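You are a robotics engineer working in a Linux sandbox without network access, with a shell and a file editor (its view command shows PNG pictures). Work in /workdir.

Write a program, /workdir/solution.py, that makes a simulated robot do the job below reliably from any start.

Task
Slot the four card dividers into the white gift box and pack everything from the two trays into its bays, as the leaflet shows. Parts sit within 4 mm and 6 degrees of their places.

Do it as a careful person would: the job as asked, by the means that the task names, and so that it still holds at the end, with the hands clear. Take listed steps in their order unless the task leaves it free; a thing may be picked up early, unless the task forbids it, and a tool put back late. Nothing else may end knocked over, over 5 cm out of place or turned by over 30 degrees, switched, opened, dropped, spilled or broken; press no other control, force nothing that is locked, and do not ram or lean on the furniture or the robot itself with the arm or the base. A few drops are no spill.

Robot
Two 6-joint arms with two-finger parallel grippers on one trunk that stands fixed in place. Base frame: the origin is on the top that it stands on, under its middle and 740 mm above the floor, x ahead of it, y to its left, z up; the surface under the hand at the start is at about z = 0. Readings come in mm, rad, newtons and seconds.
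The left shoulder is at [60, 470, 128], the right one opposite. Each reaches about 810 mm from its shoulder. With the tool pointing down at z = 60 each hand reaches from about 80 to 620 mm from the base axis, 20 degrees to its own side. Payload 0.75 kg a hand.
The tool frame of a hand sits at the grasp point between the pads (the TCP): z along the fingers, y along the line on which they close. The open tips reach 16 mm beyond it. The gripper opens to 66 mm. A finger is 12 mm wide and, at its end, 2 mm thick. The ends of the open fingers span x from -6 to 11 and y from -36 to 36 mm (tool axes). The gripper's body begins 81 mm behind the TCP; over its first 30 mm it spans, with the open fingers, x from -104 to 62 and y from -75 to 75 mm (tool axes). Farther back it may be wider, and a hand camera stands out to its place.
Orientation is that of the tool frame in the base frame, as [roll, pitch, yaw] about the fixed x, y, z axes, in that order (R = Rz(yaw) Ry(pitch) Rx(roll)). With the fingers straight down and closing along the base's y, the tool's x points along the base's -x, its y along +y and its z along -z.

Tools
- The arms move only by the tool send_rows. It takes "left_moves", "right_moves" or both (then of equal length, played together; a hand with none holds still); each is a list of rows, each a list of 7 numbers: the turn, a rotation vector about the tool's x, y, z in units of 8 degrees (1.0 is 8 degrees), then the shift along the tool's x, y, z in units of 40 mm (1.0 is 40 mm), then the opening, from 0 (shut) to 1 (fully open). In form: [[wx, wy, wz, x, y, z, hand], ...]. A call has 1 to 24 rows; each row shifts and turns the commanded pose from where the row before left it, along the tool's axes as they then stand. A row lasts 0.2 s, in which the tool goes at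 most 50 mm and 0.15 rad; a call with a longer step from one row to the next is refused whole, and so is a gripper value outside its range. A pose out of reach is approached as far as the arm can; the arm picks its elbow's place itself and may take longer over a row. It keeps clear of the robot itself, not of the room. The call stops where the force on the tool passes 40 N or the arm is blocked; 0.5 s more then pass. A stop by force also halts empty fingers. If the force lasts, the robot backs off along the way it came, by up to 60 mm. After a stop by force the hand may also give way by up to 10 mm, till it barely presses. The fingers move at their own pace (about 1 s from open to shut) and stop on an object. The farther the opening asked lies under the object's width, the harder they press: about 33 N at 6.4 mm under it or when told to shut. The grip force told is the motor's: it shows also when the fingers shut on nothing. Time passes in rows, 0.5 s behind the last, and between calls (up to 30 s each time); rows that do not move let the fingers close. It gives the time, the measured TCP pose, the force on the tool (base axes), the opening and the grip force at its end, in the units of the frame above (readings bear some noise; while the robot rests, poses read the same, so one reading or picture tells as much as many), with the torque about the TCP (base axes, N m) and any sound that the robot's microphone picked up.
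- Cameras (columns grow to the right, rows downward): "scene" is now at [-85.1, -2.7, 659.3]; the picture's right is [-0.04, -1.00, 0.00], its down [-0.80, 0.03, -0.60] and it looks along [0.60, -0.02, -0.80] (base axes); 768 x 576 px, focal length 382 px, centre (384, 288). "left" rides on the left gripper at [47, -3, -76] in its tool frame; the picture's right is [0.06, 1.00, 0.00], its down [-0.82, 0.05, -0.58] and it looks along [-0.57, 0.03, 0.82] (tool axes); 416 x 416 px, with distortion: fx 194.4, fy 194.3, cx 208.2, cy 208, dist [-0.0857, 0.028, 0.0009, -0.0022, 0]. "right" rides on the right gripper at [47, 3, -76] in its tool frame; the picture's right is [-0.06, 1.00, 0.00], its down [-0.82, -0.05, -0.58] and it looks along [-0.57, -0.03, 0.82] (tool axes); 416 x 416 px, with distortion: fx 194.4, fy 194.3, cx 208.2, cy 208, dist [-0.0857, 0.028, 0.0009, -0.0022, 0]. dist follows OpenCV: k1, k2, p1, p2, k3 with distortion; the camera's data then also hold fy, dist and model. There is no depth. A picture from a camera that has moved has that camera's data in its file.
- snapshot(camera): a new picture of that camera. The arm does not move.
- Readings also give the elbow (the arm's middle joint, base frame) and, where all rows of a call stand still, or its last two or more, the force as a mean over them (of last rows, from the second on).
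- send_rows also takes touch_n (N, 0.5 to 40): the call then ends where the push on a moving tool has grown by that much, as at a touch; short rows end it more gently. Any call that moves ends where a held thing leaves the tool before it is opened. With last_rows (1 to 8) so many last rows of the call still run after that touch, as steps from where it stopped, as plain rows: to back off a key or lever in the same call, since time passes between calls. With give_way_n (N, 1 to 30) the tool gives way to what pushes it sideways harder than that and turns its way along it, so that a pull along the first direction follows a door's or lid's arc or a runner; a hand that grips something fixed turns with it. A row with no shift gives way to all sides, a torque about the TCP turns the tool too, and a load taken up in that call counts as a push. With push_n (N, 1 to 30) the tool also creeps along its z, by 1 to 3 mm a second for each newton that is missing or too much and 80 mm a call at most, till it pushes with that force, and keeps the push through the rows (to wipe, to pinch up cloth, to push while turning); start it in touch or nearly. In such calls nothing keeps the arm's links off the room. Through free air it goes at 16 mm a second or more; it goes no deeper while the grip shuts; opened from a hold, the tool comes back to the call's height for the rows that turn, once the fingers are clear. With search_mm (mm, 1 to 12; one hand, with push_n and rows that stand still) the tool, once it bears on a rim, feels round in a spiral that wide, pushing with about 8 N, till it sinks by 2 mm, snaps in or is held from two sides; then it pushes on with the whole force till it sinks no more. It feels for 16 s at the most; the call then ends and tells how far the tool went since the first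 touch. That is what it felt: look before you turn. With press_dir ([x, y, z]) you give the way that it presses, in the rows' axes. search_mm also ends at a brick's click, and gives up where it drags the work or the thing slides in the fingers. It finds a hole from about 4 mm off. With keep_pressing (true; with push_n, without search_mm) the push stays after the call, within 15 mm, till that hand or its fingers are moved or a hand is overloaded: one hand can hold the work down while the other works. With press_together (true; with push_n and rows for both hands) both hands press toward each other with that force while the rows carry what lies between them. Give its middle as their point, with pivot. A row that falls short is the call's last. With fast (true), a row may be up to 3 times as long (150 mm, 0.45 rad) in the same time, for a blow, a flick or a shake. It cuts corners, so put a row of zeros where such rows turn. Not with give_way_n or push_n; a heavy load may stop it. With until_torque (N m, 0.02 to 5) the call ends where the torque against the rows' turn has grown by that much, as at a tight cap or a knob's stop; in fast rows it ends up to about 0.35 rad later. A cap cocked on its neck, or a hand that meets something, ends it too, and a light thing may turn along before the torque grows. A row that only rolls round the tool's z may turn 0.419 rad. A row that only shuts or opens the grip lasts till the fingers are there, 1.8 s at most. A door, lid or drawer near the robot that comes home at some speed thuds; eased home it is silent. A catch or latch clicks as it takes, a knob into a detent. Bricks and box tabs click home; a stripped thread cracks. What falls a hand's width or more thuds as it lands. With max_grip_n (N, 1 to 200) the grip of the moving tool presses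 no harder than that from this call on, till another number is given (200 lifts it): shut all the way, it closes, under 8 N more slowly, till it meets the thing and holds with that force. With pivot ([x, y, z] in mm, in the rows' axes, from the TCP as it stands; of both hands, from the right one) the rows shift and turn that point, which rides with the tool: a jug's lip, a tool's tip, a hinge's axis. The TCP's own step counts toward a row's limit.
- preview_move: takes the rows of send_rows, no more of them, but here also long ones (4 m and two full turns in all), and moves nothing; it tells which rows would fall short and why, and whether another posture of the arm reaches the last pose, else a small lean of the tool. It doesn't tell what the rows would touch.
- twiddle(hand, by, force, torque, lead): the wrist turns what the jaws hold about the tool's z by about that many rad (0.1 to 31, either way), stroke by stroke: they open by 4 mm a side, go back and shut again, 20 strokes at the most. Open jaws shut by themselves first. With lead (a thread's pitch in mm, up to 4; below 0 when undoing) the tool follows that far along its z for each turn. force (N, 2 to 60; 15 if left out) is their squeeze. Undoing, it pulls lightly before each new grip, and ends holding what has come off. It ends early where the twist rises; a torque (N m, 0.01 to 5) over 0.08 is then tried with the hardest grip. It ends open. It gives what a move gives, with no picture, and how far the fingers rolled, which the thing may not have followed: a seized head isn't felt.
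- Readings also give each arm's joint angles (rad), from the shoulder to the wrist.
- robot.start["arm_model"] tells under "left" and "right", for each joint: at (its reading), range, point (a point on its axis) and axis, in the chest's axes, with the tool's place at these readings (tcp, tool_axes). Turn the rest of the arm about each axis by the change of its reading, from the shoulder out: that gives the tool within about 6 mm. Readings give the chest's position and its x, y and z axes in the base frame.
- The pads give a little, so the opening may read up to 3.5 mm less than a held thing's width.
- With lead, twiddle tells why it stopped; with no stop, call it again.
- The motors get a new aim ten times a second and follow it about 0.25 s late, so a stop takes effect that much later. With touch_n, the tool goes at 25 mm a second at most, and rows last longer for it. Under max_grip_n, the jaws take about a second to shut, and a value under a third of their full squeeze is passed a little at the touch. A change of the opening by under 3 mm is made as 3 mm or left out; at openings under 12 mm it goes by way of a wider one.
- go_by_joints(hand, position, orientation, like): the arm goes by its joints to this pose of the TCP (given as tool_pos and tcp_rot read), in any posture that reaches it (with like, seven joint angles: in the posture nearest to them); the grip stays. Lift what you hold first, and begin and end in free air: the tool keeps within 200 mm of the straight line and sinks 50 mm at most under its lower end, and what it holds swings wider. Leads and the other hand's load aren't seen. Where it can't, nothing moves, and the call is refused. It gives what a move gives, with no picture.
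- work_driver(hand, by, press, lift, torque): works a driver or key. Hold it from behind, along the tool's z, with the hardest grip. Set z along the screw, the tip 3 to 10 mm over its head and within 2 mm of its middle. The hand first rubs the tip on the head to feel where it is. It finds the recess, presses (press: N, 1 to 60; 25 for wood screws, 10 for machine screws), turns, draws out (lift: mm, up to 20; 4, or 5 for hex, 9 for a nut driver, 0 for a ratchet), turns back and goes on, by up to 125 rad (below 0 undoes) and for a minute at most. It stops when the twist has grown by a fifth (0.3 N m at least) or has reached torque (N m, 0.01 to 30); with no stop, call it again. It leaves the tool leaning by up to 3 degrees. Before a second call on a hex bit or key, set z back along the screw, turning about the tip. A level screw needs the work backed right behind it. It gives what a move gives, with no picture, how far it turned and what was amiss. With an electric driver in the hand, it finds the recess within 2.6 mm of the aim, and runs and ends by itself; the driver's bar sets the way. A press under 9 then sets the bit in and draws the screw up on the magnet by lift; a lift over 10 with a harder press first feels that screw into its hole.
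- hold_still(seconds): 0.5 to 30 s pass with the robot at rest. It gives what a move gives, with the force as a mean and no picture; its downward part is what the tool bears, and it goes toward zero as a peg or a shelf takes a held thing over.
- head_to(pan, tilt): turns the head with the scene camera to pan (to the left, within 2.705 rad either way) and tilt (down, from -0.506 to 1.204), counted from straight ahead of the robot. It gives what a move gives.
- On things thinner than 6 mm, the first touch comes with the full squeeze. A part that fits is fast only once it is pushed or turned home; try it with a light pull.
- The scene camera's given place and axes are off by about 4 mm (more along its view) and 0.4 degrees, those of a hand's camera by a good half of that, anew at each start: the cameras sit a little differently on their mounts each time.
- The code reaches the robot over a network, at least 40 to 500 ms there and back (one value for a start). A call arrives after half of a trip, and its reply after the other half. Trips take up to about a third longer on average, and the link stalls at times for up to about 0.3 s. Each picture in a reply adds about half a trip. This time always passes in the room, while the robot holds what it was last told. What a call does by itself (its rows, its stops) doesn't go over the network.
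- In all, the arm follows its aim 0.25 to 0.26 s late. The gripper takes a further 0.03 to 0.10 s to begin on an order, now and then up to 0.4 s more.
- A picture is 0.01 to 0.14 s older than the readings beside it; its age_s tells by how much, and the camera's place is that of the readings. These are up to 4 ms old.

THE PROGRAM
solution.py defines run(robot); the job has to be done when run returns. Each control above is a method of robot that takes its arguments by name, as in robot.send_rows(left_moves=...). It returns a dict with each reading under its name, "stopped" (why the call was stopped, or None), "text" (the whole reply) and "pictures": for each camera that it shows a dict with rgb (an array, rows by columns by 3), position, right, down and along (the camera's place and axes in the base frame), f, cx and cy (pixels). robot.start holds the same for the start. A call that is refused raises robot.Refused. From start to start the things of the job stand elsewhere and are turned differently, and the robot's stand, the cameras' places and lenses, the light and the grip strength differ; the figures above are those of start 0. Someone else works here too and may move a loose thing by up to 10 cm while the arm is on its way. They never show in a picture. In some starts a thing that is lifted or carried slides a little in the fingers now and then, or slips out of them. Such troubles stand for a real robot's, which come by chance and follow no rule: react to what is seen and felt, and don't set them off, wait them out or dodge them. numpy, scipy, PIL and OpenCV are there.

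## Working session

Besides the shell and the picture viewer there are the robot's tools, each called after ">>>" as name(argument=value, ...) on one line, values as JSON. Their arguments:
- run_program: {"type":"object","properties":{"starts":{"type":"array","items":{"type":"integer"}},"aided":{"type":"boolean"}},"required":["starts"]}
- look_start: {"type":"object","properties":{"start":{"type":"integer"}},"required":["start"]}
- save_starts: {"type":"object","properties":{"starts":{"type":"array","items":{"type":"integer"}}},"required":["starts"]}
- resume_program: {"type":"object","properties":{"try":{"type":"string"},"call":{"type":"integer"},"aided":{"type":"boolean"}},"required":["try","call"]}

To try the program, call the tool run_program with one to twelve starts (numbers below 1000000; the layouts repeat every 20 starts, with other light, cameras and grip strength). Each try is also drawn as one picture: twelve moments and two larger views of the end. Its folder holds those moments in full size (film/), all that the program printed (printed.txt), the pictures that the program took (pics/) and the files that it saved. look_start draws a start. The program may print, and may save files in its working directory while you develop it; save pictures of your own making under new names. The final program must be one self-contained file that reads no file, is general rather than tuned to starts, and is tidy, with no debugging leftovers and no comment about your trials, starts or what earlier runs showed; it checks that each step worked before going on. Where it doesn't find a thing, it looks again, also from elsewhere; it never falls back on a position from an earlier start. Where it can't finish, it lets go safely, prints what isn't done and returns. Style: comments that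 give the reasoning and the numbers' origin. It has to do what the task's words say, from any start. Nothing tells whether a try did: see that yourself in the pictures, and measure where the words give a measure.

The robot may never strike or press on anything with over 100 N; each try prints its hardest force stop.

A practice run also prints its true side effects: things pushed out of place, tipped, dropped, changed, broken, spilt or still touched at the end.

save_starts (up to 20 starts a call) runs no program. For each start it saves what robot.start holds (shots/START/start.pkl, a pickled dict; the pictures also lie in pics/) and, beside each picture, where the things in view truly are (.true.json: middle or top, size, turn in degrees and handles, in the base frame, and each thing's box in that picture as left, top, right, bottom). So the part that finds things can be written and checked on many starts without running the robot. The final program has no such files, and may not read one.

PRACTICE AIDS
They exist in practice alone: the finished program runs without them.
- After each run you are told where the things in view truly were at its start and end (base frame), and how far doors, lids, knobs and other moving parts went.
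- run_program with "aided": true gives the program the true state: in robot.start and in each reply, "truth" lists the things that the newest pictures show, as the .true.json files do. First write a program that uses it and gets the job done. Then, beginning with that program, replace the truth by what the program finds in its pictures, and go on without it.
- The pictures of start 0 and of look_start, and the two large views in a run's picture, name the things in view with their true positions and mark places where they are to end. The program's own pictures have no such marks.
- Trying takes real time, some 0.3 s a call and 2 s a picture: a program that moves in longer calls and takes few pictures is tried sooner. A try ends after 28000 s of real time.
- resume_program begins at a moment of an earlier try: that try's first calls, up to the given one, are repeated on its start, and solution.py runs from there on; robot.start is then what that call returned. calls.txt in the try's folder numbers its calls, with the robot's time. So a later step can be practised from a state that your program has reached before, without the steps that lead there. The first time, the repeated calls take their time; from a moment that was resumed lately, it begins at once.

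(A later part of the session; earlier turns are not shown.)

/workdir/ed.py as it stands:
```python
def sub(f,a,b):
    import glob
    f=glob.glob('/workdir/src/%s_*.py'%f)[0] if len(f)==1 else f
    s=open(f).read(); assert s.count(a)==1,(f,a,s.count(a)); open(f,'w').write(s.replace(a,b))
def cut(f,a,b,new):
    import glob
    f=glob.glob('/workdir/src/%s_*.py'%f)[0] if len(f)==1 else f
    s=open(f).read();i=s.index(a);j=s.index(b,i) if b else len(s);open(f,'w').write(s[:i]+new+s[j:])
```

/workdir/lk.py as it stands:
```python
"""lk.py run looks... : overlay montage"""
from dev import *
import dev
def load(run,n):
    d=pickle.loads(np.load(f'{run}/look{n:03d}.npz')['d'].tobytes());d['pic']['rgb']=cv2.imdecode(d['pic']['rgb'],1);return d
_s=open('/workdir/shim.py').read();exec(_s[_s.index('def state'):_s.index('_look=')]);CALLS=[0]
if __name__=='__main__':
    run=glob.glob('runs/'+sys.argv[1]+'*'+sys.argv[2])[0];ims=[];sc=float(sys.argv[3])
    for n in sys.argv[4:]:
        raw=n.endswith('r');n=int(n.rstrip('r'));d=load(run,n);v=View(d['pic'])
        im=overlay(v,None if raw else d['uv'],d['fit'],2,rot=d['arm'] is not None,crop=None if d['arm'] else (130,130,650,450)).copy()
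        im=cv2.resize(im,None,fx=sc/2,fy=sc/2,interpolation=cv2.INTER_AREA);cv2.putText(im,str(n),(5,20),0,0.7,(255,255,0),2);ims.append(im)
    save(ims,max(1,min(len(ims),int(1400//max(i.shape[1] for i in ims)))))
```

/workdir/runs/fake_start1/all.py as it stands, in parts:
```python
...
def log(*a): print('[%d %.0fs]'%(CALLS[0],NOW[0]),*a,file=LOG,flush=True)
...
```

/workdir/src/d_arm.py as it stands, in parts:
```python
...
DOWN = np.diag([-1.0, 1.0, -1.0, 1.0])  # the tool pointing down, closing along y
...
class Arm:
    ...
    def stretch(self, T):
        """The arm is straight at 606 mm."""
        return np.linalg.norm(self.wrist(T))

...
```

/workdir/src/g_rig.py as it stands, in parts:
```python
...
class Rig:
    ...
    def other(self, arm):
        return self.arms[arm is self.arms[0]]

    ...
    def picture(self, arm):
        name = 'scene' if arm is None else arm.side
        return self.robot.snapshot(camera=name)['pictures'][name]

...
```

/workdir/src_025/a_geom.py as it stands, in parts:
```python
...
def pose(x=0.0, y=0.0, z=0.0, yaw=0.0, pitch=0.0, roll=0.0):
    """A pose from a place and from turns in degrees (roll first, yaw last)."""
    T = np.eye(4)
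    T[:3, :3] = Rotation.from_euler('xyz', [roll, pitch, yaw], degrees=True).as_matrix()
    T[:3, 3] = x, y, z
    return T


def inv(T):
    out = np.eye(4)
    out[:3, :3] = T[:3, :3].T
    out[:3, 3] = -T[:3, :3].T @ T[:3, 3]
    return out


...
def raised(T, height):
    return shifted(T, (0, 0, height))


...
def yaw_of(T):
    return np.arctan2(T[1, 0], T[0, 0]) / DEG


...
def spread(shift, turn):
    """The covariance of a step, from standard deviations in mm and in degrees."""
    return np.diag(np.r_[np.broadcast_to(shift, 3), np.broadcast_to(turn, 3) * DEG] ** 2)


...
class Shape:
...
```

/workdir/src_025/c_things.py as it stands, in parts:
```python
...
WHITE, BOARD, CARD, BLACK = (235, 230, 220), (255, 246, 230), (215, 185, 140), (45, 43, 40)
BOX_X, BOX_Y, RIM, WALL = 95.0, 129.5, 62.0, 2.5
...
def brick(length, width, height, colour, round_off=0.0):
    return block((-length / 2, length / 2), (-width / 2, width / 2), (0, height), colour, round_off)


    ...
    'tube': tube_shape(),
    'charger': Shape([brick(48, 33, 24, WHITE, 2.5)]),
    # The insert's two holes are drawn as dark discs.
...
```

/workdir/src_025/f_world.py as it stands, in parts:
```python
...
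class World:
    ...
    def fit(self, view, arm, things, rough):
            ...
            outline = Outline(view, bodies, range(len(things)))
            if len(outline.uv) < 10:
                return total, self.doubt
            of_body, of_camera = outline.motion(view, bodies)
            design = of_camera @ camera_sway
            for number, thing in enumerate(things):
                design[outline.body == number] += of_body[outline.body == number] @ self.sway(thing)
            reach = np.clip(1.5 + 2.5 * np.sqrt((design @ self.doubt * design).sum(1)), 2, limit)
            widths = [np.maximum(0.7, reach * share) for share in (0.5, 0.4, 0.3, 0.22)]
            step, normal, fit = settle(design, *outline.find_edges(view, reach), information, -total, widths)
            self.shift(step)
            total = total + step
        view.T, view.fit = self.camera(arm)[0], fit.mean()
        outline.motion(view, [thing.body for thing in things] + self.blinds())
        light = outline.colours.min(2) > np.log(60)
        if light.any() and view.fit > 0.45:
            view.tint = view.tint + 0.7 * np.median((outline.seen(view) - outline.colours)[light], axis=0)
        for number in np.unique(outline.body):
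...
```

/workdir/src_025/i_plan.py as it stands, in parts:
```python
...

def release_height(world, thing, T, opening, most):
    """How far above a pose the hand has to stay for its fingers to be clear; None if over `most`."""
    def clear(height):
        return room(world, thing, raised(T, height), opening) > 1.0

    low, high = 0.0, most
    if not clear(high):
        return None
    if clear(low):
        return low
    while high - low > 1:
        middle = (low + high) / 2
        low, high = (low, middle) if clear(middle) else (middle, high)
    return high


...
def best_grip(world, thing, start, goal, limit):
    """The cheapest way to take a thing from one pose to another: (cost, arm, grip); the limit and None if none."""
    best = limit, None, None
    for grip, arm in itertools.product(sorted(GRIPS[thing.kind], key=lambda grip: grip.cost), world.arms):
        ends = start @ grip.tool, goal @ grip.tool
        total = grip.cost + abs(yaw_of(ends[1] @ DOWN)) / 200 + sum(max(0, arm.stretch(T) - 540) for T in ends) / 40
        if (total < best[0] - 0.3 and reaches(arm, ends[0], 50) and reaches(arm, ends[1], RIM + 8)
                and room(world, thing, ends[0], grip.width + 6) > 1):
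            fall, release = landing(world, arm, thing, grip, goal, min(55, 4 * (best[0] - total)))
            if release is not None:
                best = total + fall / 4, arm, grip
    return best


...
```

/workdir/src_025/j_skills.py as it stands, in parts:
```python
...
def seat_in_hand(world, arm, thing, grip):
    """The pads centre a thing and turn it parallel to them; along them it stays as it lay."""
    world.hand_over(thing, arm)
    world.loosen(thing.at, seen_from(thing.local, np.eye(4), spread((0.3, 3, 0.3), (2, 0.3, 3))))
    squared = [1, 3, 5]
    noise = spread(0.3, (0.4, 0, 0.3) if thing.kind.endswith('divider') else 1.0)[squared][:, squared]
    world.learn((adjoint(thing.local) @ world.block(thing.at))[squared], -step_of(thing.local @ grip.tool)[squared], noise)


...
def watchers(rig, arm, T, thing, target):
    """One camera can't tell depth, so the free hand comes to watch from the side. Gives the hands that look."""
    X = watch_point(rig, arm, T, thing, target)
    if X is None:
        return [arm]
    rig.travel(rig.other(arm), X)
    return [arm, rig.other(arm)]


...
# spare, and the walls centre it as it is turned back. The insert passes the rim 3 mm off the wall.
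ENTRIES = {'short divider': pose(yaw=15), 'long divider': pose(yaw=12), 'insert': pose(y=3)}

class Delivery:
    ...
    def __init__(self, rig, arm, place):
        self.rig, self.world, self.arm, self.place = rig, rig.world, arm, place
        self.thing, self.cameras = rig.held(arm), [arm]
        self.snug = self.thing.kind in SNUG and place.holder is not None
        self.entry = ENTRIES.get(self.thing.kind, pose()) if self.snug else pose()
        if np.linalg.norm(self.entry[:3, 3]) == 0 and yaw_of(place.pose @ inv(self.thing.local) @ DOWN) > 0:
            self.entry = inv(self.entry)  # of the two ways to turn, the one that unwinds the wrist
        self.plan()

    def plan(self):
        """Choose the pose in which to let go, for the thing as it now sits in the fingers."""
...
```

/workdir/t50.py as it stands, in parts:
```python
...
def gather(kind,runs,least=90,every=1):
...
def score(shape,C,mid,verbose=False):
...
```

```bash
cd /workdir && for s in 15 12 8; do echo "== $s"; awk '/CHECKPOINT 6/,/CHECKPOINT 8/' runs/025_start$s/log.txt | grep -E "release|PLACED|opened|EASED|ease|CHASED" -B1 | grep -vE "look|^--|inspect|gripped" | cut -c1-150; grep "FINAL charger\|FINAL cable" runs/025_start$s/log.txt;  done
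```

```text
== 15
[463 731s] release [-0.  -0.2 25.7  8.   0.   0. ] bottom 27.5 at [-60.8 104.9   4. ]
[482 754s]  opened TRUE [-63.4 103.6  16. ] yaw 0 tilt 0 est [-62.1 103.   41.2]
[487 758s]  follow charg 0.90/35 on 0.67 TRUE [-63.5 103.6  16. ] yaw 0 tilt 0 est [-62.8 104.4  15.9]
[487 758s] PLACED charger 0.90/35 [-2.  -0.5 -0.1  0.   0.   0.1]
[487 758s] == ease charger [-2.  -0.5 -0.1  0.   0.   0.1]
[511 799s]  follow charg 0.70/60 on 0.70 TRUE [-61.7 102.4  16. ] yaw 0 tilt 0 est [-60.  103.7  15.8]
[511 799s] EASED charger 0.70/60 [ 0.8 -1.2 -0.2  0.  -0.  -0.5]
[525 825s] release [-0.  -0.  19.9  0.   0.   0. ] bottom 23.9 at [-60.8  57.8   4. ]
[544 848s]  opened TRUE [-63.5  58.7  16. ] yaw 0 tilt 0 est [-61.2  58.7  31. ]
[549 853s]  follow charg 0.86/69 on 0.73 TRUE [-63.5  58.6  16. ] yaw 0 tilt 0 est [-62.7  59.7  15.8]
[549 853s] PLACED charger 0.86/69 [-1.9  1.9 -0.2 -0.1 -0.  -2. ]
[549 853s] == ease charger [-1.9  1.9 -0.2 -0.1 -0.  -2. ]
[572 896s]  follow charg 0.73/59 on 0.67 TRUE [-62.6  54.6  16. ] yaw 0 tilt 0 est [-61.9  55.9  15.8]
[572 896s] EASED charger 0.73/59 [-1.1 -1.9 -0.2 -0.1  0.  -1.1]
[1413 2195s] FINAL charger [-59.9 103.1   4.2   0.4  -0.3  -0.2] 0.86
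[1413 2195s] FINAL charger [-62.   55.7   3.8   0.1  -0.3   0.1] 0.92
[1413 2195s] FINAL cable [-60.6   8.2   4.4   0.7   0.7   1.3] 0.59
== 12
[525 921s] release [-0.1 -0.2 25.   8.   0.  -0. ] bottom 27.0 at [-60.8 104.9   4. ]
[546 950s]  opened TRUE [-62.  103.6  16. ] yaw 2 tilt 0 est [-61.4 102.9  40.2]
[551 956s]  follow charg 0.87/42 on 0.77 TRUE [-62.4 103.4  16.1] yaw 2 tilt 0 est [-62.4 104.9  15.9]
[551 956s] PLACED charger 0.87/42 [-1.7  0.  -0.1 -0.   0.   1.7]
[566 987s] release [-0.  -0.  19.3  0.   0.   0. ] bottom 23.3 at [-60.8  57.8   4. ]
[587 1017s]  opened TRUE [-62.8  57.1  15.9] yaw 0 tilt 0 est [-62.   57.6  33.6]
[592 1023s]  follow charg 0.74/69 on 0.80 TRUE [-62.9  57.1  15.8] yaw 0 tilt 0 est [-62.6  59.   15.9]
[592 1023s] PLACED charger 0.74/69 [-1.8  1.2 -0.1 -0.1  0.  -1.3]
[592 1023s] == ease charger [-1.8  1.2 -0.1 -0.1  0.  -1.3]
[616 1069s]  follow charg 0.72/62 on 0.78 TRUE [-59.6  54.4  15.8] yaw 0 tilt 0 est [-60.   55.1  15.9]
[616 1069s] EASED charger 0.72/62 [ 0.8 -2.7 -0.1 -0.1  0.1 -0.3]
[616 1069s] == ease charger [ 0.8 -2.7 -0.1 -0.1  0.1 -0.3]
[640 1113s]  follow charg 0.85/62 on 0.79 TRUE [-61.   58.3  15.8] yaw 0 tilt 0 est [-61.4  59.7  15.9]
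[640 1113s] EASED charger 0.85/62 [-0.7  1.9 -0.1 -0.2  0.1 -0.8]
[1174 2073s] FINAL charger [-62.  105.    3.9  -0.1  -0.1   2.6] 0.92
[1174 2073s] FINAL charger [-61.1  58.    3.8  -0.5  -0.1   0.1] 0.88
[1174 2073s] FINAL cable [-61.6   8.9   4.   -0.    1.2  -1.8] 0.74
== 8
[522 905s] release [-0.1 -0.2 24.7  8.   0.   0. ] bottom 26.8 at [-60.8 104.9   4. ]
[543 935s]  opened TRUE [-62.  106.   15.8] yaw 1 tilt 0 est [-60.6 103.7  40.8]
[548 941s]  follow charg 0.90/37 on 0.76 TRUE [-62.  105.   15.8] yaw 1 tilt 0 est [-62.1 105.2  16. ]
[548 941s] PLACED charger 0.90/37 [-1.4  0.4 -0.   0.   0.   0.9]
[562 970s] release [-0.  -0.  19.3  0.   0.   0. ] bottom 23.4 at [-60.8  57.8   4. ]
[587 1004s]  opened TRUE [-62.   57.9  15.7] yaw 0 tilt 0 est [-60.8  58.1  36.4]
[592 1010s]  follow charg 0.82/71 on 0.78 TRUE [-62.   57.9  15.7] yaw 0 tilt 0 est [-61.8  59.6  15.8]
[592 1010s] PLACED charger 0.82/71 [-1.1  1.8 -0.2 -0.1  0.  -1. ]
[592 1010s] == ease charger [-1.1  1.8 -0.2 -0.1  0.  -1. ]
[616 1056s]  follow charg 0.76/61 on 0.76 TRUE [-60.1  56.9  15.8] yaw 0 tilt 0 est [-60.7  56.9  15.7]
[616 1056s] EASED charger 0.76/61 [ 0.  -0.9 -0.3 -0.1  0.1  0.2]
[1522 2586s] FINAL charger [-60.4  56.8   3.7   0.3  -0.1   0.4] 0.94
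[1522 2586s] FINAL charger [-61.7 105.4   3.9   0.4  -0.1   0.7] 0.92
[1522 2586s] FINAL cable [-60.4   8.2   4.2   0.3   1.   -0.2] 0.58
```

```bash
cd /workdir && cat t50.py; cat > t62.py <<'E'
import re,glob,numpy as np,sys
np.set_printoptions(precision=1,suppress=True)
V=lambda s:np.array([float(x) for x in re.findall(r'-?\d+\.\d*',s)])
for f in sorted(sum((glob.glob('runs/%s_start*/log.txt'%r) for r in sys.argv[1:]),[])):
    for l in open(f):
        b=l.split('] ',1)[1]
        if b.startswith('== ease'): k=b[8:b.index('[')];e0=V(b);n=0;T=[]
        if b.startswith('  force'): n+=1
        if b.startswith(' follow') and 'TRUE' in b:
            try: T.append(V(b[b.index('TRUE'):])[:2])
            except NameError: pass
        if b.startswith(' drag'): d=V(b)
        if b.startswith('EASED'):
            e1=V(b[b.index('['):]);u=d[:2]/np.linalg.norm(d[:2])
            if n: print(f[5:16],'%-8s'%k[:8],'want %.1f went %.1f est %.1f'%(d[:2]@u,d[3:5]@u,(e1-e0)[:2]@u),'true %.1f'%((T[-1]-T[0])@u) if len(T)>1 else '        ','n',n-2,e0[[0,1,5]],'->',e1[[0,1,5]])
E
python3 t62.py 025
```

```text
"""fit shape parameters on recorded views of a resting thing"""
from lz2 import *
import re
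def gather(kind,runs,least=90,every=1):
    C=[]
    for run in runs:
        L=[]
        for l in open(f'runs/{run}/log.txt'):
            m=re.match(r'\[(\d+) \S+ look (\d+) (\w+)',l)
            if m: L.append(m.groups())
            m=re.match(r'\[(\d+) \S+  follow '+kind[:5],l)
            if not m: continue
            for n in {a:int(n) for c,n,a in L if c==m.group(1)}.values():
                d=load('runs/'+run,n);w=restore(d['after']);arm=next(x for x in w.arms if x.side==d['arm'])
                t=max(w.of_kind(kind),key=lambda t:t.points)
                tr=d['truth'];tr=tr['things'] if isinstance(tr,dict) else tr
                c=[x for x in tr or [] if x['name']==N.get(kind,kind)];b=[x for x in tr or [] if x['name']==N['box']]
                if t.points<least or not c: continue
                x=min(c,key=lambda x:np.linalg.norm(x['centre']-t.middle))
                where='hand' if isinstance(t.holder,Arm) else 'table' if t.holder is None else t.holder.kind
                p=np.array(x['centre'],float)-((b[0]['centre']-w.box.middle) if b else 0)
                C.append(dict(v=w.view(d['pic'],arm),T=t.pose,others=w.bodies(t)+w.blinds(),p=p,where=where,run=run,n=n,hasbox=bool(b)))
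    return C[::every]
def score(shape,C,mid,verbose=False):
    R=[]
    for c in C:
        T,m,n=snap([c['v']],shape,c['T'],c['others'],resting(shape,c['T'],1.5,1.5,0.3 if c['where']!='hand' else 1,0.5))
        R.append(np.r_[m,n,(mid-apply(inv(T),c['p']))])
    R=np.array(R)
    if verbose:
        for k in sorted({c['where'] for c in C}):
            a=R[[c['where']==k for c in C]];print('  ',k,len(a),'match %.2f min %.2f pts %d'%(a[:,0].mean(),a[:,0].min(),a[:,1].mean()),'est-true',a[:,2:].mean(0).round(1),'sd',a[:,2:].std(0).round(1))
    return R[:,0].mean()
def descend(make,P,steps,C,mid,rounds=2):
    best=score(make(**P),C,mid,True)
    for r in range(rounds):
        for k,s in steps.items():
            for sg in (1,-1):
                moved=False
                while True:
                    Q=dict(P,**{k:P[k]+sg*s});v=score(make(**Q),C,mid)
                    if v>best+0.001: best,P,moved=v,Q,True
                    else: break
                if moved: break
        print('%.3f'%best,{k:round(v,2) for k,v in P.items()},flush=True)
    score(make(**P),C,mid,True);return P
def cable(rx,ry,cx,cy,ix,iy,jx,jy,h,sw,sl,sh,sx,sy,g):
    turns=np.arange(13)*np.pi/6
    def section(u):
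        o=np.array([cx+rx*np.cos(u),cy+ry*np.sin(u)]);i=np.array([jx+ix*np.cos(u),jy+iy*np.sin(u)]);d=unit(i-o)
        return [(*p,z) for a,s in ((o,d),(i,-d)) for p,z in ((a,3),(a,h-2),(a+s,h),(a+s,1))]
    coil=[Solid(section(turns[i])+section(turns[i+1]),np.array((205,198,180))*g) for i in range(12)]
    return Shape(coil+[block((sx-sw,sx+sw),(sy-sl,sy+sl),(0.7,sh),BLACK,2)])
if __name__=='__main__':
    C=gather('cable',['021_start3','021_start4','021_start5','021_start6','018_start1','018_start2'])
    print(len(C));mid=np.array([0,0,9.])
    score(SHAPES['cable'],C,mid,True)
    P=dict(rx=27,ry=18.5,cx=0.5,cy=1,ix=20,iy=12,jx=0,jy=-0.5,h=16.5,sw=4.1,sl=20,sh=18,sx=0,sy=0,g=1)
    descend(cable,P,dict(rx=.5,ry=.5,cx=.4,cy=.4,ix=.7,iy=.7,jx=.6,jy=.6,h=.7,sw=.3,sl=.6,sh=.7,g=.1),C[::2],mid)
025_start0/ tube     want 1.9 went 1.8 est 2.2 true 2.0 n 3 [-2.5  0.9  0.6] -> [-0.8 -1.2  0.3]
025_start0/ charger  want 2.3 went 2.5 est 2.7 true 2.0 n 2 [-1.   1.9 -1.5] -> [-0.3 -1.  -0.7]
025_start0/ dental k want 3.6 went 4.0 est 1.9          n 3 [-1.3 -2.9 -0. ] -> [-0.4 -1.2  0.3]
025_start0/ cotton b want 1.9 went 2.4 est 1.3          n 6 [-2.3  1.3  0. ] -> [-1.3  0.4 -0. ]
025_start0/ cotton b want 2.1 went 2.0 est 1.4          n 5 [-0.5  1.9 -0. ] -> [-0.3  0.4  0. ]
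025_start0/ dental k want 2.8 went 2.8 est 3.3          n 1 [ 1.  -2.4  0.3] -> [-1.4 -0.1 -0.1]
025_start0/ cable    want 2.8 went 3.1 est 1.0 true 1.6 n 3 [ 0.4 -2.7 -0.4] -> [ 0.7 -1.5 -0.4]
025_start0/ tea      want 0.6 went 0.4 est -2.5 true 0.0 n 4 [2.2 0.2 0.3] -> [-0.4  0.1  0.3]
025_start0/ towel    want 1.9 went 2.7 est 2.5          n 5 [-0.5 -2.1  0. ] -> [ 0.5  0.5 -0.1]
025_start0/ towel    want 1.7 went 1.7 est 1.9          n 4 [ 1.3 -1.  -0.1] -> [-1.  -1.5 -0. ]
025_start0/ towel    want 1.8 went 1.7 est -0.4          n 3 [-1.  -1.5 -0. ] -> [-1.2 -1.8  0.1]
025_start11 tube     want 2.6 went 3.1 est 2.7 true 2.1 n 2 [-2.7  0.4  1.3] -> [-0.1 -0.2  1.6]
025_start11 tube     want 2.3 went 2.1 est 2.2 true 1.9 n 5 [-2.1  0.2  0.2] -> [0.2 0.7 0.5]
025_start11 dental k want 2.8 went 3.0 est 1.7          n 3 [-1.3 -1.9  0.1] -> [-0.5 -0.2  0. ]
025_start11 cotton b want 3.3 went 3.2 est 2.7          n 5 [-2.4  2.8  0.2] -> [-2.1  0.1  0.1]
025_start11 dental k want 1.9 went 2.2 est 1.5          n 4 [-0.1 -1.7  0.1] -> [ 0.1 -0.1  0.4]
025_start11 cotton b want 1.9 went 1.8 est 1.7          n 4 [-0.8  1.5  0.4] -> [-0.2 -0.2  0.6]
025_start11 cotton b want 2.7 went 2.8 est 2.0          n 4 [-3.3 -2.   0.8] -> [-2.1 -0.1  0.6]
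025_start11 cable    want 3.6 went 3.4 est 1.0 true 0.9 n 3 [ 0.9 -3.4 -1.4] -> [ 0.7 -2.4 -1.7]
025_start11 cable    want 2.8 went 3.3 est 1.3 true 2.0 n 3 [ 0.7 -2.4 -1.7] -> [ 0.3 -1.2 -2.5]
025_start11 towel    want 2.3 went 2.1 est 1.4          n 5 [ 1.  -2.1 -0. ] -> [ 0.  -1.   0.1]
025_start11 towel    want 1.0 went 1.3 est 0.4          n 5 [ 0.  -1.   0.1] -> [-0.7 -0.7  0.1]
025_start12 tube     want 2.4 went 3.9 est 2.1 true 2.2 n 5 [-2.4  0.5  1.4] -> [-0.6 -0.7  0.4]
025_start12 charger  want 2.3 went 4.4 est 4.6 true 4.3 n 3 [-1.8  1.2 -1.3] -> [ 0.8 -2.7 -0.3]
025_start12 charger  want 2.8 went 2.9 est 4.8 true 4.1 n 1 [ 0.8 -2.7 -0.3] -> [-0.7  1.9 -0.8]
025_start12 dental k want 2.7 went 3.7 est 3.2          n 3 [-2.2 -2.4 -0.1] -> [-1.2  0.7  0.2]
025_start12 cotton b want 3.4 went 3.2 est 2.1          n 4 [-1.7  2.7 -0.1] -> [-1.9  0.3 -0.5]
025_start12 cotton b want 2.4 went 2.5 est 2.5          n 5 [-1.1  1.8 -0.5] -> [ 0.  -0.4  0.1]
025_start12 cable    want 3.4 went 3.9 est 0.8 true 0.8 n 3 [-0.7 -3.1 -1.9] -> [-1.  -2.2 -2.3]
025_start12 cable    want 3.8 went 3.5 est 1.1 true 0.9 n 3 [-0.2 -3.7 -2.3] -> [-0.3 -2.6 -2.2]
025_start15 tube     want 2.3 went 2.2 est 2.3 true 0.9 n 4 [-2.2  0.1  0.6] -> [ 0.2 -0.7 -0.7]
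025_start15 charger  want 2.0 went 2.3 est 2.6 true 1.6 n 4 [-2.  -0.5  0.1] -> [ 0.8 -1.2 -0.5]
025_start15 charger  want 2.7 went 2.7 est 3.0 true 3.2 n 3 [-1.9  1.9 -2. ] -> [-1.1 -1.9 -1.1]
025_start15 dental k want 3.4 went 3.8 est 4.6          n 2 [-1.9 -2.8  0.4] -> [ 0.   1.4 -0.2]
025_start15 cotton b want 2.8 went 2.7 est 1.8          n 2 [-0.8  2.6 -0.3] -> [-2.3  0.7 -0.3]
025_start15 cotton b want 3.6 went 3.6 est 2.6          n 3 [-3.4 -0.9 -0.1] -> [-1.1  1.3 -0.1]
025_start15 cable    want 2.6 went 2.9 est 0.8 true -0.2 n 3 [ 0.5 -2.5  1. ] -> [ 0.3 -1.7 -0.4]
025_start15 towel    want 2.4 went 2.8 est 1.8          n 3 [ 0.3 -2.5 -0.3] -> [ 0.6 -0.7 -0.4]
025_start15 towel    want 2.6 went 3.0 est 2.1          n 5 [ 1.4 -2.2 -0.4] -> [ 0.2 -0.5 -0.5]
025_start15 towel    want 0.5 went 0.3 est 0.5          n 3 [ 0.2 -0.5 -0.5] -> [ 0.2  0.1 -0.5]
025_start19 tube     want 2.7 went 2.6 est 2.0 true 1.3 n 4 [-2.5  0.2  1.1] -> [-0.6 -0.3 -0. ]
025_start19 dental k want 3.6 went 4.5 est 4.3          n 5 [-3.5 -0.7 -0.2] -> [ 0.8 -0.6 -0.6]
025_start19 cotton b want 2.0 went 2.7 est 2.7          n 4 [-2.7  0.8  0.4] -> [0.3 0.5 0.2]
025_start19 dental k want 2.4 went 2.6 est 1.6          n 4 [ 1.2 -1.7 -0.3] -> [ 0.5 -0.3 -0.3]
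025_start19 cotton b want 1.9 went 3.2 est 3.2          n 2 [1.3 1.7 0.2] -> [-1.3 -0.6  0. ]
025_start19 cotton b want 2.8 went 3.2 est 4.0          n 3 [-3.4 -2.6  0. ] -> [-1.2  0.7 -0.2]
025_start19 towel    want 3.4 went 3.5 est 3.9          n 3 [ 0.7 -3.4  0. ] -> [ 0.2  0.5 -0. ]
025_start19 towel    want 2.6 went 4.0 est 3.0          n 6 [-2.4 -0.1 -0.1] -> [ 0.5 -1.  -0.1]
025_start7/ tube     want 3.3 went 4.7 est 1.2 true 0.5 n 3 [-2.   2.1  0.3] -> [-1.5  0.6 -0.1]
025_start7/ charger  want 2.5 went 5.9 est 5.6 true 5.5 n 5 [-2.5 -0.8 -1. ] -> [ 2.3  2.2 -1.7]
025_start7/ charger  want 3.1 went 4.7 est 4.2 true 4.0 n 4 [ 2.3  2.2 -1.7] -> [-1.  -0.5 -1.5]
025_start7/ cotton b want 2.6 went 4.2 est 0.8          n 6 [-1.5  1.6 -0. ] -> [-1.6  0.   0.4]
025_start7/ cotton b want 1.7 went 1.4 est 1.0          n 5 [-0.8  1.5  0.4] -> [-0.5  0.5  0.4]
025_start7/ dental k want 2.6 went 2.4 est 1.5          n 3 [-0.6 -2.4  0.3] -> [-0.4 -0.9  0.6]
025_start7/ dental k want 1.1 went 1.6 est 0.8          n 3 [-0.4 -0.9  0.6] -> [ 0.2 -0.3  0.4]
025_start7/ towel    want 3.0 went 3.0 est 2.2          n 4 [ 0.5 -2.7 -0.2] -> [ 0.8 -0.3 -0.2]
025_start8/ tube     want 3.6 went 4.1 est 2.2 true 2.4 n 3 [-2.8 -0.5  2.1] -> [-0.2 -0.5  1.9]
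025_start8/ tube     want 2.1 went 1.9 est 1.3 true 2.0 n 3 [-1.9 -0.1  0.1] -> [-0.6  0.2  0.5]
025_start8/ charger  want 2.0 went 3.0 est 2.9 true 1.9 n 3 [-1.1  1.8 -1. ] -> [ 0.  -0.9  0.2]
025_start8/ dental k want 2.4 went 2.4 est 1.8          n 2 [-2.1 -2.2  0. ] -> [-1.  -0.7  0.2]
025_start8/ cotton b want 2.9 went 4.3 est 2.3          n 5 [-2.5  1.9 -0. ] -> [-1.2 -0.1 -0.3]
025_start8/ cotton b want 1.5 went 1.4 est 1.1          n 5 [-0.4  1.4 -0.3] -> [-0.2  0.3  0.1]
025_start8/ dental k want 2.1 went 2.2 est 0.7          n 4 [ 0.1 -2.2  0.2] -> [-0.6 -1.4  0.6]
025_start8/ dental k want 1.4 went 1.2 est 1.1          n 3 [-0.6 -1.4  0.6] -> [-0.2 -0.4  0.5]
025_start8/ cable    want 3.2 went 5.3 est 1.4 true 1.8 n 4 [ 0.4 -3.1 -0.7] -> [ 0.3 -1.7 -1.1]
025_start8/ towel    want 2.3 went 2.5 est 2.2          n 3 [-0.5 -2.5 -0.2] -> [-0.  -0.4 -0.4]
025_start8/ towel    want 0.5 went 0.6 est -0.7          n 4 [-0.  -0.4 -0.4] -> [-1.1 -1.3 -0.3]
025_start9/ tube     want 3.5 went 3.6 est 2.6 true 1.8 n 2 [-3.8  0.   1.3] -> [-1.1 -2.5  0.9]
025_start9/ tube     want 2.9 went 2.6 est 2.5 true 2.7 n 2 [-1.1 -2.5  0.9] -> [-1.1  0.3  0.5]
025_start9/ dental k want 1.9 went 3.0 est 2.1          n 3 [-2.  -1.2  0.2] -> [-0.7  0.5  0.2]
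025_start9/ cotton b want 3.2 went 5.0 est 3.6          n 2 [-0.5  2.9 -0. ] -> [-2.1 -1.1 -0.5]
025_start9/ cotton b want 3.1 went 3.5 est 4.1          n 2 [-2.3 -3.2 -0.2] -> [-1.   0.9 -0.7]
025_start9/ cable    want 1.8 went 1.9 est 1.1 true 0.9 n 2 [ 0.  -2.1  0.6] -> [ 0.2 -1.   0.2]
025_start9/ towel    want 2.9 went 3.4 est 2.7          n 4 [ 0.8 -2.7 -0.3] -> [ 0.9  0.1 -0.5]
```

```bash
cd /workdir && export OMP_NUM_THREADS=1 OPENBLAS_NUM_THREADS=1 && python3 - <<'E'
from ed import *
sub('f','''            widths = [np.maximum(0.7, reach * share) for share in (0.5, 0.4, 0.3, 0.22)]
''','''            # From close by, the errors of the shapes count for more than those of the picture.
            finest = np.maximum(0.7, 1.2 * np.linalg.norm(of_body[:, :3], axis=1))
            widths = [np.maximum(finest, reach * share) for share in (0.5, 0.4, 0.3, 0.22)]
''')
sub('j','''noise = spread(0.3, (0.4, 0, 0.3) if thing.kind.endswith('divider') else 1.0)[squared][:, squared]''','''noise = spread(0.3, (0.35, 0, 0.3 if thing.kind.endswith('divider') else 0.7))[squared][:, squared]''')
sub('j','''    return [arm, rig.other(arm)]
''','''    return [rig.other(arm), arm]
''')
E
grep -n "look" runs/025_start15/log.txt | awk -F'[][ ]+' '($2==549||$2==572)' | cut -c1-100; rm -f v/a.png; python3 lz3.py charger 460 $(grep "look" runs/025_start15/log.txt | awk -F'[][ ]+' '($2==549){print "025:15:"$5}')  $(grep "look" runs/025_start12/log.txt | awk -F'[][ ]+' '($2==592){print "025:12:"$5}') $(grep "look" runs/025_start8/log.txt | awk -F'[][ ]+' '($2==592){print "025:8:"$5}')
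```

```text
414:[549 853s] look 179 left fit 0.79 innov 0.5 0.12 
415:[549 853s] look 180 right fit 0.65 innov 0.1 0.03 
428:[572 896s] look 183 right fit 0.68 innov 0.4 0.16 
429:[572 896s] look 184 left fit 0.70 innov 0.2 0.02 
025:15:179 [ 0.83  1.04 -0.14 -0.08  0.09 -2.58] 3.9814320405357857
025:15:180 [ 0.85  1.05 -0.15 -0.05  0.06 -2.55] 4.002397790067399
025:12:194 [ 0.15  2.    0.09  0.06  0.17 -1.9 ] 4.166191755486604
025:12:195 [ 0.27  1.95 -0.14 -0.02  0.16 -1.95] 4.174214463217591
025:8:189 [-0.    1.69 -0.09  0.07  0.2  -1.06] 4.2896597527813265
025:8:190 [ 0.14  1.67 -0.22  0.02  0.19 -1.1 ] 4.26560060342789
```

View /workdir/v/a.png

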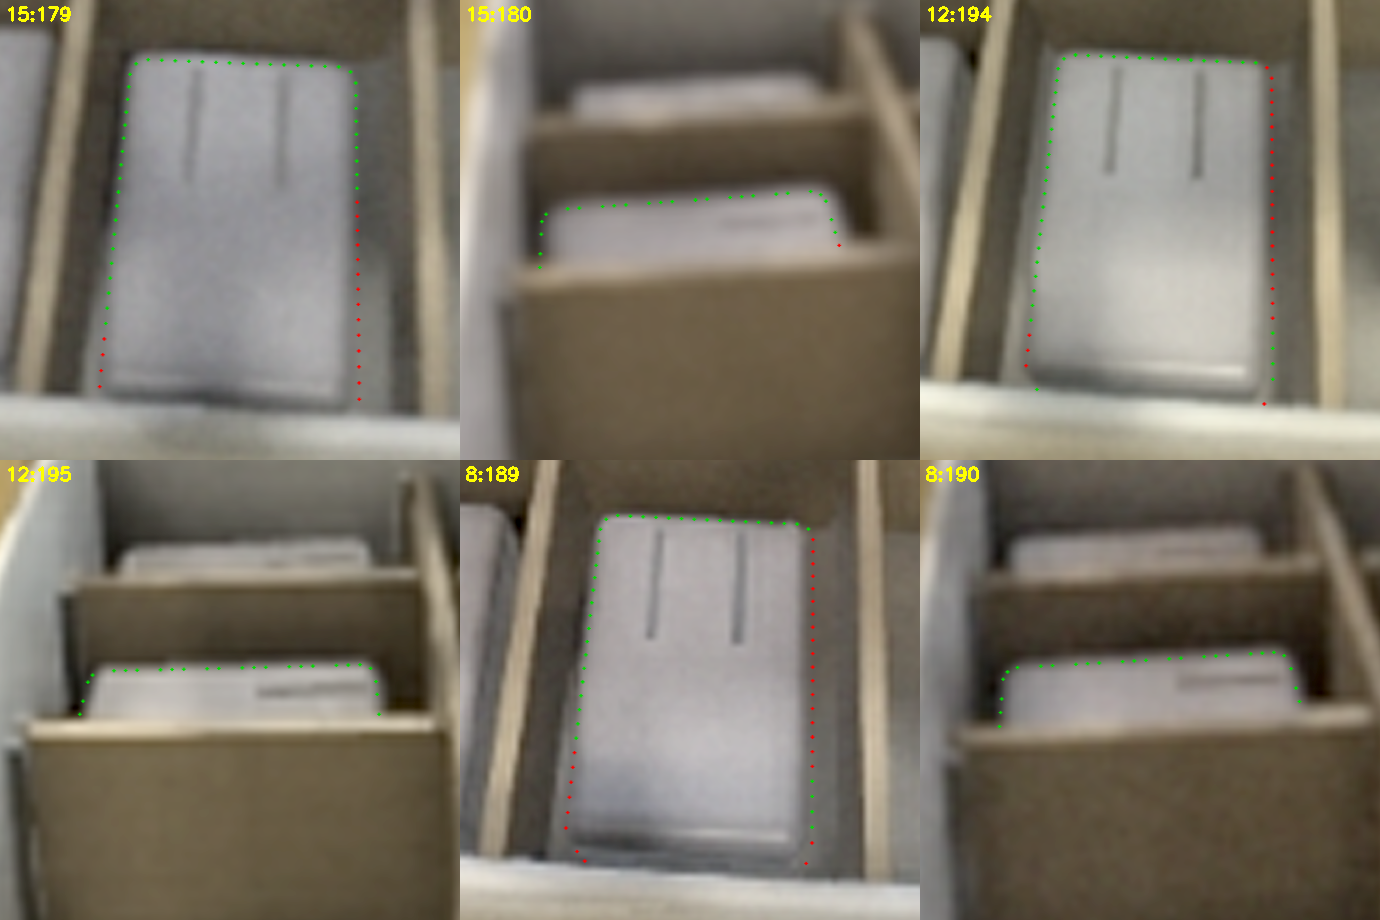

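```bash
cd /workdir && export OMP_NUM_THREADS=1 OPENBLAS_NUM_THREADS=1 && cat > t63.py <<'E'
from t50 import *
C=[c for c in gather('charger',['025_start%d'%s for s in (0,7,8,9,11,12,15,19)],28) if c['hasbox']]
print(len(C));mid=np.array([0,0,12.])
for a in ((48,33,24,2.5),(48,32,24,2),(47,31,24,1.5),(47,31,23.5,0),(46.5,30.5,24,0),(47.5,31.5,23.7,1)):
    print(a);score(Shape([brick(*a[:3],WHITE,a[3])]),C,mid,True)
E
python3 t63.py; for s in 8 11 12; do awk '/CHECKPOINT 12/,/CHECKPOINT 13/' runs/025_start$s/log.txt | grep -E "take|release|PLACED|opened|follow" | cut -c1-150 | grep -B4 -A0 PLACED | tail -6; awk '/CHECKPOINT 12/,/CHECKPOINT 13/' runs/025_start$s/log.txt | grep -E "take|release"; done
```

```text
172
(48, 33, 24, 2.5)
   box 30 match 0.78 min 0.64 pts 61 est-true [-0.3  0.8 -0. ] sd [0.8 0.8 0.2]
   hand 89 match 0.68 min 0.28 pts 71 est-true [ 1.   0.4 -0.7] sd [1.  0.6 0.9]
   tray 53 match 0.97 min 0.87 pts 71 est-true [1.  0.3 0.3] sd [2.1 0.6 0.3]
(48, 32, 24, 2)
   box 30 match 0.85 min 0.66 pts 61 est-true [-0.4  0.7  0. ] sd [0.8 0.6 0.2]
   hand 89 match 0.67 min 0.27 pts 69 est-true [ 0.7  0.6 -0.4] sd [1.2 0.6 1.2]
   tray 53 match 0.87 min 0.82 pts 71 est-true [0.6 0.2 0.8] sd [2.1 0.6 0.3]
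(47, 31, 24, 1.5)
   box 30 match 0.84 min 0.72 pts 62 est-true [-0.1  0.5  0.1] sd [0.8 0.7 0.1]
   hand 89 match 0.64 min 0.29 pts 68 est-true [0.6 0.7 0. ] sd [1.3 0.8 1.2]
   tray 53 match 0.62 min 0.51 pts 71 est-true [0.5 0.4 1. ] sd [2.  0.6 0.3]
(47, 31, 23.5, 0)
   box 30 match 0.75 min 0.66 pts 85 est-true [ 0.2  0.4 -0. ] sd [1.  0.6 0.2]
   hand 89 match 0.60 min 0.29 pts 90 est-true [ 0.4  0.7 -0. ] sd [1.1 0.7 1. ]
   tray 53 match 0.67 min 0.58 pts 87 est-true [0.3 0.3 0.9] sd [2.1 0.6 0.3]
(46.5, 30.5, 24, 0)
   box 30 match 0.73 min 0.62 pts 81 est-true [0.2 0.4 0.1] sd [0.9 0.6 0.2]
   hand 89 match 0.57 min 0.25 pts 87 est-true [ 0.4  0.7 -0.2] sd [1.1 0.8 1. ]
   tray 53 match 0.61 min 0.50 pts 83 est-true [0.2 0.3 0.8] sd [2.1 0.7 0.3]
(47.5, 31.5, 23.7, 1)
   box 30 match 0.85 min 0.70 pts 61 est-true [-0.3  0.6  0.1] sd [0.8 0.6 0.1]
   hand 89 match 0.65 min 0.28 pts 68 est-true [ 0.7  0.6 -0.2] sd [1.2 0.7 1.2]
   tray 53 match 0.74 min 0.67 pts 71 est-true [0.6 0.2 0.8] sd [2.1 0.6 0.2]
--
[1018 1757s]  follow cable 0.51/347 on 0.78 TRUE [-60.   7.  57.] yaw 0 tilt 17 est [-60.7   7.   57.2]
[1025 1768s]  follow cable 0.49/243 on 0.80 TRUE [-60.    8.2  19. ] yaw 0 tilt 16 est [-61.1   7.6  19.1]
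[1027 1770s]  opened TRUE [-60.    7.2  13. ] yaw -1 tilt 0 est [-60.3   7.7  18.3]
[1032 1777s]  follow cable 0.53/241 on 0.77 TRUE [-60.    6.9  13. ] yaw 0 tilt 0 est [-60.3   7.   12.9]
[1032 1777s] PLACED cable 0.53/241 [ 0.4 -3.1 -0.1  0.   0.2 -0.7]
[961 1657s] == take cable left [323.8 178.2  13. ] grip [ 0.  0. 22.] [0. 0. 0.]
[975 1682s] release [0. 0. 0. 0. 0. 0.] bottom 0.7 at [125.   0.   0.]
[990 1710s] == take cable right [124.8   0.1   9. ] grip [ 0.  0. 22.] [0. 0. 0.]
[1002 1732s] release [ 0.  -0.8  5.4 16.   0.   0. ] bottom 5.1 at [-60.8  10.    4. ]
--
[981 1566s]  follow cable 0.51/320 on 0.76 TRUE [-59.5   6.2  56.1] yaw 0 tilt 16 est [-60.5   5.8  56.7]
[988 1577s]  follow cable 0.43/220 on 0.76 TRUE [-59.6   7.3  18.1] yaw 0 tilt 16 est [-60.6   7.8  18.7]
[990 1579s]  opened TRUE [-59.5   6.3  13.1] yaw -1 tilt 0 est [-60.3   7.3  17.2]
[995 1584s]  follow cable 0.61/230 on 0.79 TRUE [-59.5   6.1  13.1] yaw -1 tilt 0 est [-59.8   6.7  12.9]
[995 1584s] PLACED cable 0.61/230 [ 0.9 -3.4 -0.1  0.   0.2 -1.4]
[923 1469s] == take cable left [323.9 172.6  12.6] grip [ 0.  0. 22.] [0. 0. 0.]
[936 1493s] release [0. 0. 0. 0. 0. 0.] bottom 0.7 at [125.   0.   0.]
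[951 1520s] == take cable right [124.6   0.5   9. ] grip [ 0.  0. 22.] [0. 0. 0.]
[965 1542s] release [ 0.  -0.8  5.4 16.   0.  -0. ] bottom 5.0 at [-60.8  10.    4. ]
[969 1550s] release [ 0.  -0.8  5.4 16.   0.  -0. ] bottom 5.0 at [-60.8  10.    4. ]
--
[1003 1751s]  follow cable 0.55/345 on 0.80 TRUE [-62.    6.9  55.1] yaw -1 tilt 16 est [-61.9   7.   56. ]
[1010 1762s]  follow cable 0.53/217 on 0.79 TRUE [-61.    7.1  18.1] yaw -1 tilt 16 est [-61.5   7.3  18.6]
[1012 1764s]  opened TRUE [-61.    7.2  13.1] yaw -1 tilt 0 est [-61.9   7.6  18.6]
[1017 1771s]  follow cable 0.58/239 on 0.80 TRUE [-61.    6.9  13.1] yaw -1 tilt 0 est [-61.4   7.   12.9]
[1017 1771s] PLACED cable 0.58/239 [-0.7 -3.1 -0.1  0.1  0.2 -1.9]
[945 1651s] == take cable left [324.1 176.2  12.7] grip [ 0.  0. 22.] [0. 0. 0.]
[958 1675s] release [0. 0. 0. 0. 0. 0.] bottom 0.7 at [125.   0.   0.]
[973 1702s] == take cable right [124.3   0.2   9. ] grip [ 0.  0. 22.] [0. 0. 0.]
[987 1727s] release [ 0.  -0.8  5.4 16.   0.  -0. ] bottom 5.0 at [-60.8  10.    4. ]
[991 1734s] release [ 0.  -0.8  5.4 16.   0.  -0. ] bottom 5.0 at [-60.8  10.    4. ]
```

```bash
cd /workdir && for f in runs/0[12]*_start*/log.txt; do n=$(grep -c "== take" $f); grep -nE "STOPPED|not in the hand" $f | while IFS=: read ln rest; do echo "$(dirname $f | cut -c6-) ($n takes) $(head -$ln $f | grep -c '== take') $(head -$ln $f | grep '== take' | tail -1 | cut -c1-45) | $(echo $rest | cut -c1-110)"; done; done; cat runs/0[12]*_start*/log.txt | grep -c "== take"
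```

```text
016_start1 (0 takes) 0  | [335 563s] STOPPED stopped in row 17 (right hand): the force on the tool passed its limit at 45 N (the reading
016_start1 (0 takes) 0  | [469 774s] STOPPED stopped in row 5 (right hand): the held thing left the tool; the commanded pose is now the 
016_start1 (0 takes) 0  | [664 1093s] STOPPED stopped in row 7 (left hand): the held thing left the tool; the commanded pose is now the 
016_start4 (0 takes) 0  | [365 615s] TROUBLE the charger is not in the hand (opening 0.0 mm)
016_start6 (0 takes) 0  | [370 598s] STOPPED stopped in row 4 (right hand): the held thing left the tool; the commanded pose is now the 
016_start7 (0 takes) 0  | [84 154s] TROUBLE the short divider is not in the hand (opening 0.3 mm)
016_start9 (0 takes) 0  | [742 1366s] STOPPED stopped in row 5 (right hand): the held thing left the tool; the commanded pose is now the
016_start9 (0 takes) 0  | [764 1405s] STOPPED stopped in row 7 (right hand): the held thing left the tool; the commanded pose is now the
018_start1 (26 takes) 21 [907 1427s] == take battery right [124.5   0. | [918 1446s] STOPPED stopped in row 7 (right hand): the held thing left the tool; the commanded pose is now the
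021_start6 (28 takes) 14 [803 1232s] == take cotton buds right [ 413.6 | [815 1251s] STOPPED stopped in row 6 (right hand): the held thing left the tool; the commanded pose is now the
025_start12 (21 takes) 9 [495 866s] == take charger left [320.5 257.   | [506 887s] STOPPED stopped in row 7 (left hand): the held thing left the tool; the commanded pose is now the m
025_start12 (21 takes) 21 [1116 1956s] == take towel right [ 279.7 -255 | [1129 1980s] STOPPED stopped in row 6 (right hand): the held thing left the tool; the commanded pose is now th
025_start15 (25 takes) 5 [266 414s] == take long divider left [474.6 2 | [282 440s] STOPPED stopped in row 9 (right hand): the arm was blocked; the commanded pose is now the measured 
025_start17 (5 takes) 5 [279 460s] == take long divider left [470.1 2 | [294 488s] STOPPED stopped in row 9 (right hand): the arm was blocked; the commanded pose is now the measured 
025_start17 (5 takes) 5 [279 460s] == take long divider left [470.1 2 | [302 506s] STOPPED stopped in row 8 (right hand): the arm was blocked (upper arm on something outside); the co
025_start17 (5 takes) 5 [279 460s] == take long divider left [470.1 2 | [310 524s] STOPPED stopped in row 9 (right hand): the arm was blocked; the commanded pose is now the measured 
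025_start17 (5 takes) 5 [279 460s] == take long divider left [470.1 2 | [318 543s] STOPPED stopped in row 8 (right hand): the arm was blocked (upper arm on something outside); the co
025_start17 (5 takes) 5 [279 460s] == take long divider left [470.1 2 | [326 561s] STOPPED stopped in row 8 (right hand): the arm was blocked (upper arm on something outside); the co
025_start17 (5 takes) 5 [279 460s] == take long divider left [470.1 2 | [334 579s] STOPPED stopped in row 8 (right hand): the arm was blocked (upper arm on something outside); the co
025_start17 (5 takes) 5 [279 460s] == take long divider left [470.1 2 | [342 598s] STOPPED stopped in row 8 (right hand): the arm was blocked (upper arm on something outside); the co
025_start17 (5 takes) 5 [279 460s] == take long divider left [470.1 2 | [350 616s] STOPPED stopped in row 8 (right hand): the arm was blocked (upper arm on something outside); the co
025_start17 (5 takes) 5 [279 460s] == take long divider left [470.1 2 | [358 634s] STOPPED stopped in row 8 (right hand): the arm was blocked (upper arm on something outside); the co
025_start17 (5 takes) 5 [279 460s] == take long divider left [470.1 2 | [366 652s] STOPPED stopped in row 8 (right hand): the arm was blocked (upper arm on something outside); the co
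025_start17 (5 takes) 5 [279 460s] == take long divider left [470.1 2 | [374 671s] STOPPED stopped in row 9 (right hand): the force on the tool passed its limit at 40 N (the readings
025_start17 (5 takes) 5 [279 460s] == take long divider left [470.1 2 | [382 689s] STOPPED stopped in row 8 (right hand): the arm was blocked (upper arm on something outside); the co
025_start17 (5 takes) 5 [279 460s] == take long divider left [470.1 2 | [390 707s] STOPPED stopped in row 8 (right hand): the arm was blocked (upper arm on something outside); the co
025_start17 (5 takes) 5 [279 460s] == take long divider left [470.1 2 | [398 726s] STOPPED stopped in row 9 (right hand): the arm was blocked; the commanded pose is now the measured 
422
```

```bash
cd /workdir && export OMP_NUM_THREADS=1 OPENBLAS_NUM_THREADS=1 && cat ed.py && python3 - <<'E'
from ed import *
sub('c',"brick(48, 33, 24, WHITE, 2.5)","brick(48, 32.3, 24, WHITE, 2.1)")
# strain, entries
sub('i','''def release_height(''','''def strain(arm, T):
    """A small cost for a far turned wrist and a far stretched arm."""
    return abs(yaw_of(T @ DOWN)) / 200 + max(0, arm.stretch(T) - 540) / 40


def release_height(''')
sub('i','''        total = grip.cost + abs(yaw_of(ends[1] @ DOWN)) / 200 + sum(max(0, arm.stretch(T) - 540) for T in ends) / 40
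''','''        total = grip.cost + sum(strain(arm, T) for T in ends)
''')
sub('j','''ENTRIES = {'short divider': pose(yaw=15), 'long divider': pose(yaw=12), 'insert': pose(y=3)}''',
'''ENTRIES = {'short divider': [pose(yaw=15), pose(yaw=-15)], 'long divider': [pose(yaw=12), pose(yaw=-12)],
           'insert': [pose(y=3)]}''')
cut('j','''        self.entry = ENTRIES.get''','''        self.plan()
''','''        self.entry = min(ENTRIES.get(self.snug and self.thing.kind, [pose()]),
                         key=lambda X: strain(arm, raised(place.pose @ X, RIM) @ inv(self.thing.local)))
''')
E
sed -n '/^class Delivery/,/def plan/p' src/j_skills.py; python3 - <<'E'
import pickle,numpy as np
d=pickle.load(open('/workdir/shots/0/start.pkl','rb'));print(np.round(d['arm_model']['left']['range'],2).tolist())
E
grep -h "== take long" runs/025*/log.txt | cut -c1-120
```

```text
def sub(f,a,b):
    import glob
    f=glob.glob('/workdir/src/%s_*.py'%f)[0] if len(f)==1 else f
    s=open(f).read(); assert s.count(a)==1,(f,a,s.count(a)); open(f,'w').write(s.replace(a,b))
def cut(f,a,b,new):
    import glob
    f=glob.glob('/workdir/src/%s_*.py'%f)[0] if len(f)==1 else f
    s=open(f).read();i=s.index(a);j=s.index(b,i) if b else len(s);open(f,'w').write(s[:i]+new+s[j:])
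class Delivery:
    """Lowering the held thing to a place and letting go of it."""

    def __init__(self, rig, arm, place):
        self.rig, self.world, self.arm, self.place = rig, rig.world, arm, place
        self.thing, self.cameras = rig.held(arm), [arm]
        self.snug = self.thing.kind in SNUG and place.holder is not None
        self.entry = min(ENTRIES.get(self.snug and self.thing.kind, [pose()]),
                         key=lambda X: strain(arm, raised(place.pose @ X, RIM) @ inv(self.thing.local)))
        self.plan()

    def plan(self):
[[-3.05, 3.05], [-1.82, 1.22], [0.0, 0.0], [0.03, 3.11], [-3.05, 3.05], [-1.83, 2.2], [-3.05, 3.05]]
[279 449s] == take long divider left [472.9 291.2  22. ] grip [ 0.   2.2 35.8] [ 0.  8. 90.]
[264 420s] == take long divider left [474.3 259.8  21.8] grip [ 0.   2.2 35.8] [ 0.  8. 90.]
[283 490s] == take long divider left [475.1 262.9  22. ] grip [ 0.   2.2 35.8] [ 0.  8. 90.]
[266 414s] == take long divider left [474.6 246.4  21.8] grip [ 0.   4.4 35.4] [ 0. 16. 90.]
[279 460s] == take long divider left [470.1 280.5  21.6] grip [ 0.   2.2 35.8] [ 0.  8. 90.]
[261 504s] == take long divider left [468.2 286.6  21.9] grip [ 0.   2.2 35.8] [ 0.  8. 90.]
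[273 443s] == take long divider left [466.5 264.3  22. ] grip [ 0.   2.2 35.8] [ 0.  8. 90.]
[285 479s] == take long divider left [472.9 265.4  21.7] grip [ 0.   2.2 35.8] [ 0.  8. 90.]
[300 518s] == take long divider left [463.7 249.5  22.3] grip [ 0.   2.2 35.8] [ 0.  8. 90.]
```

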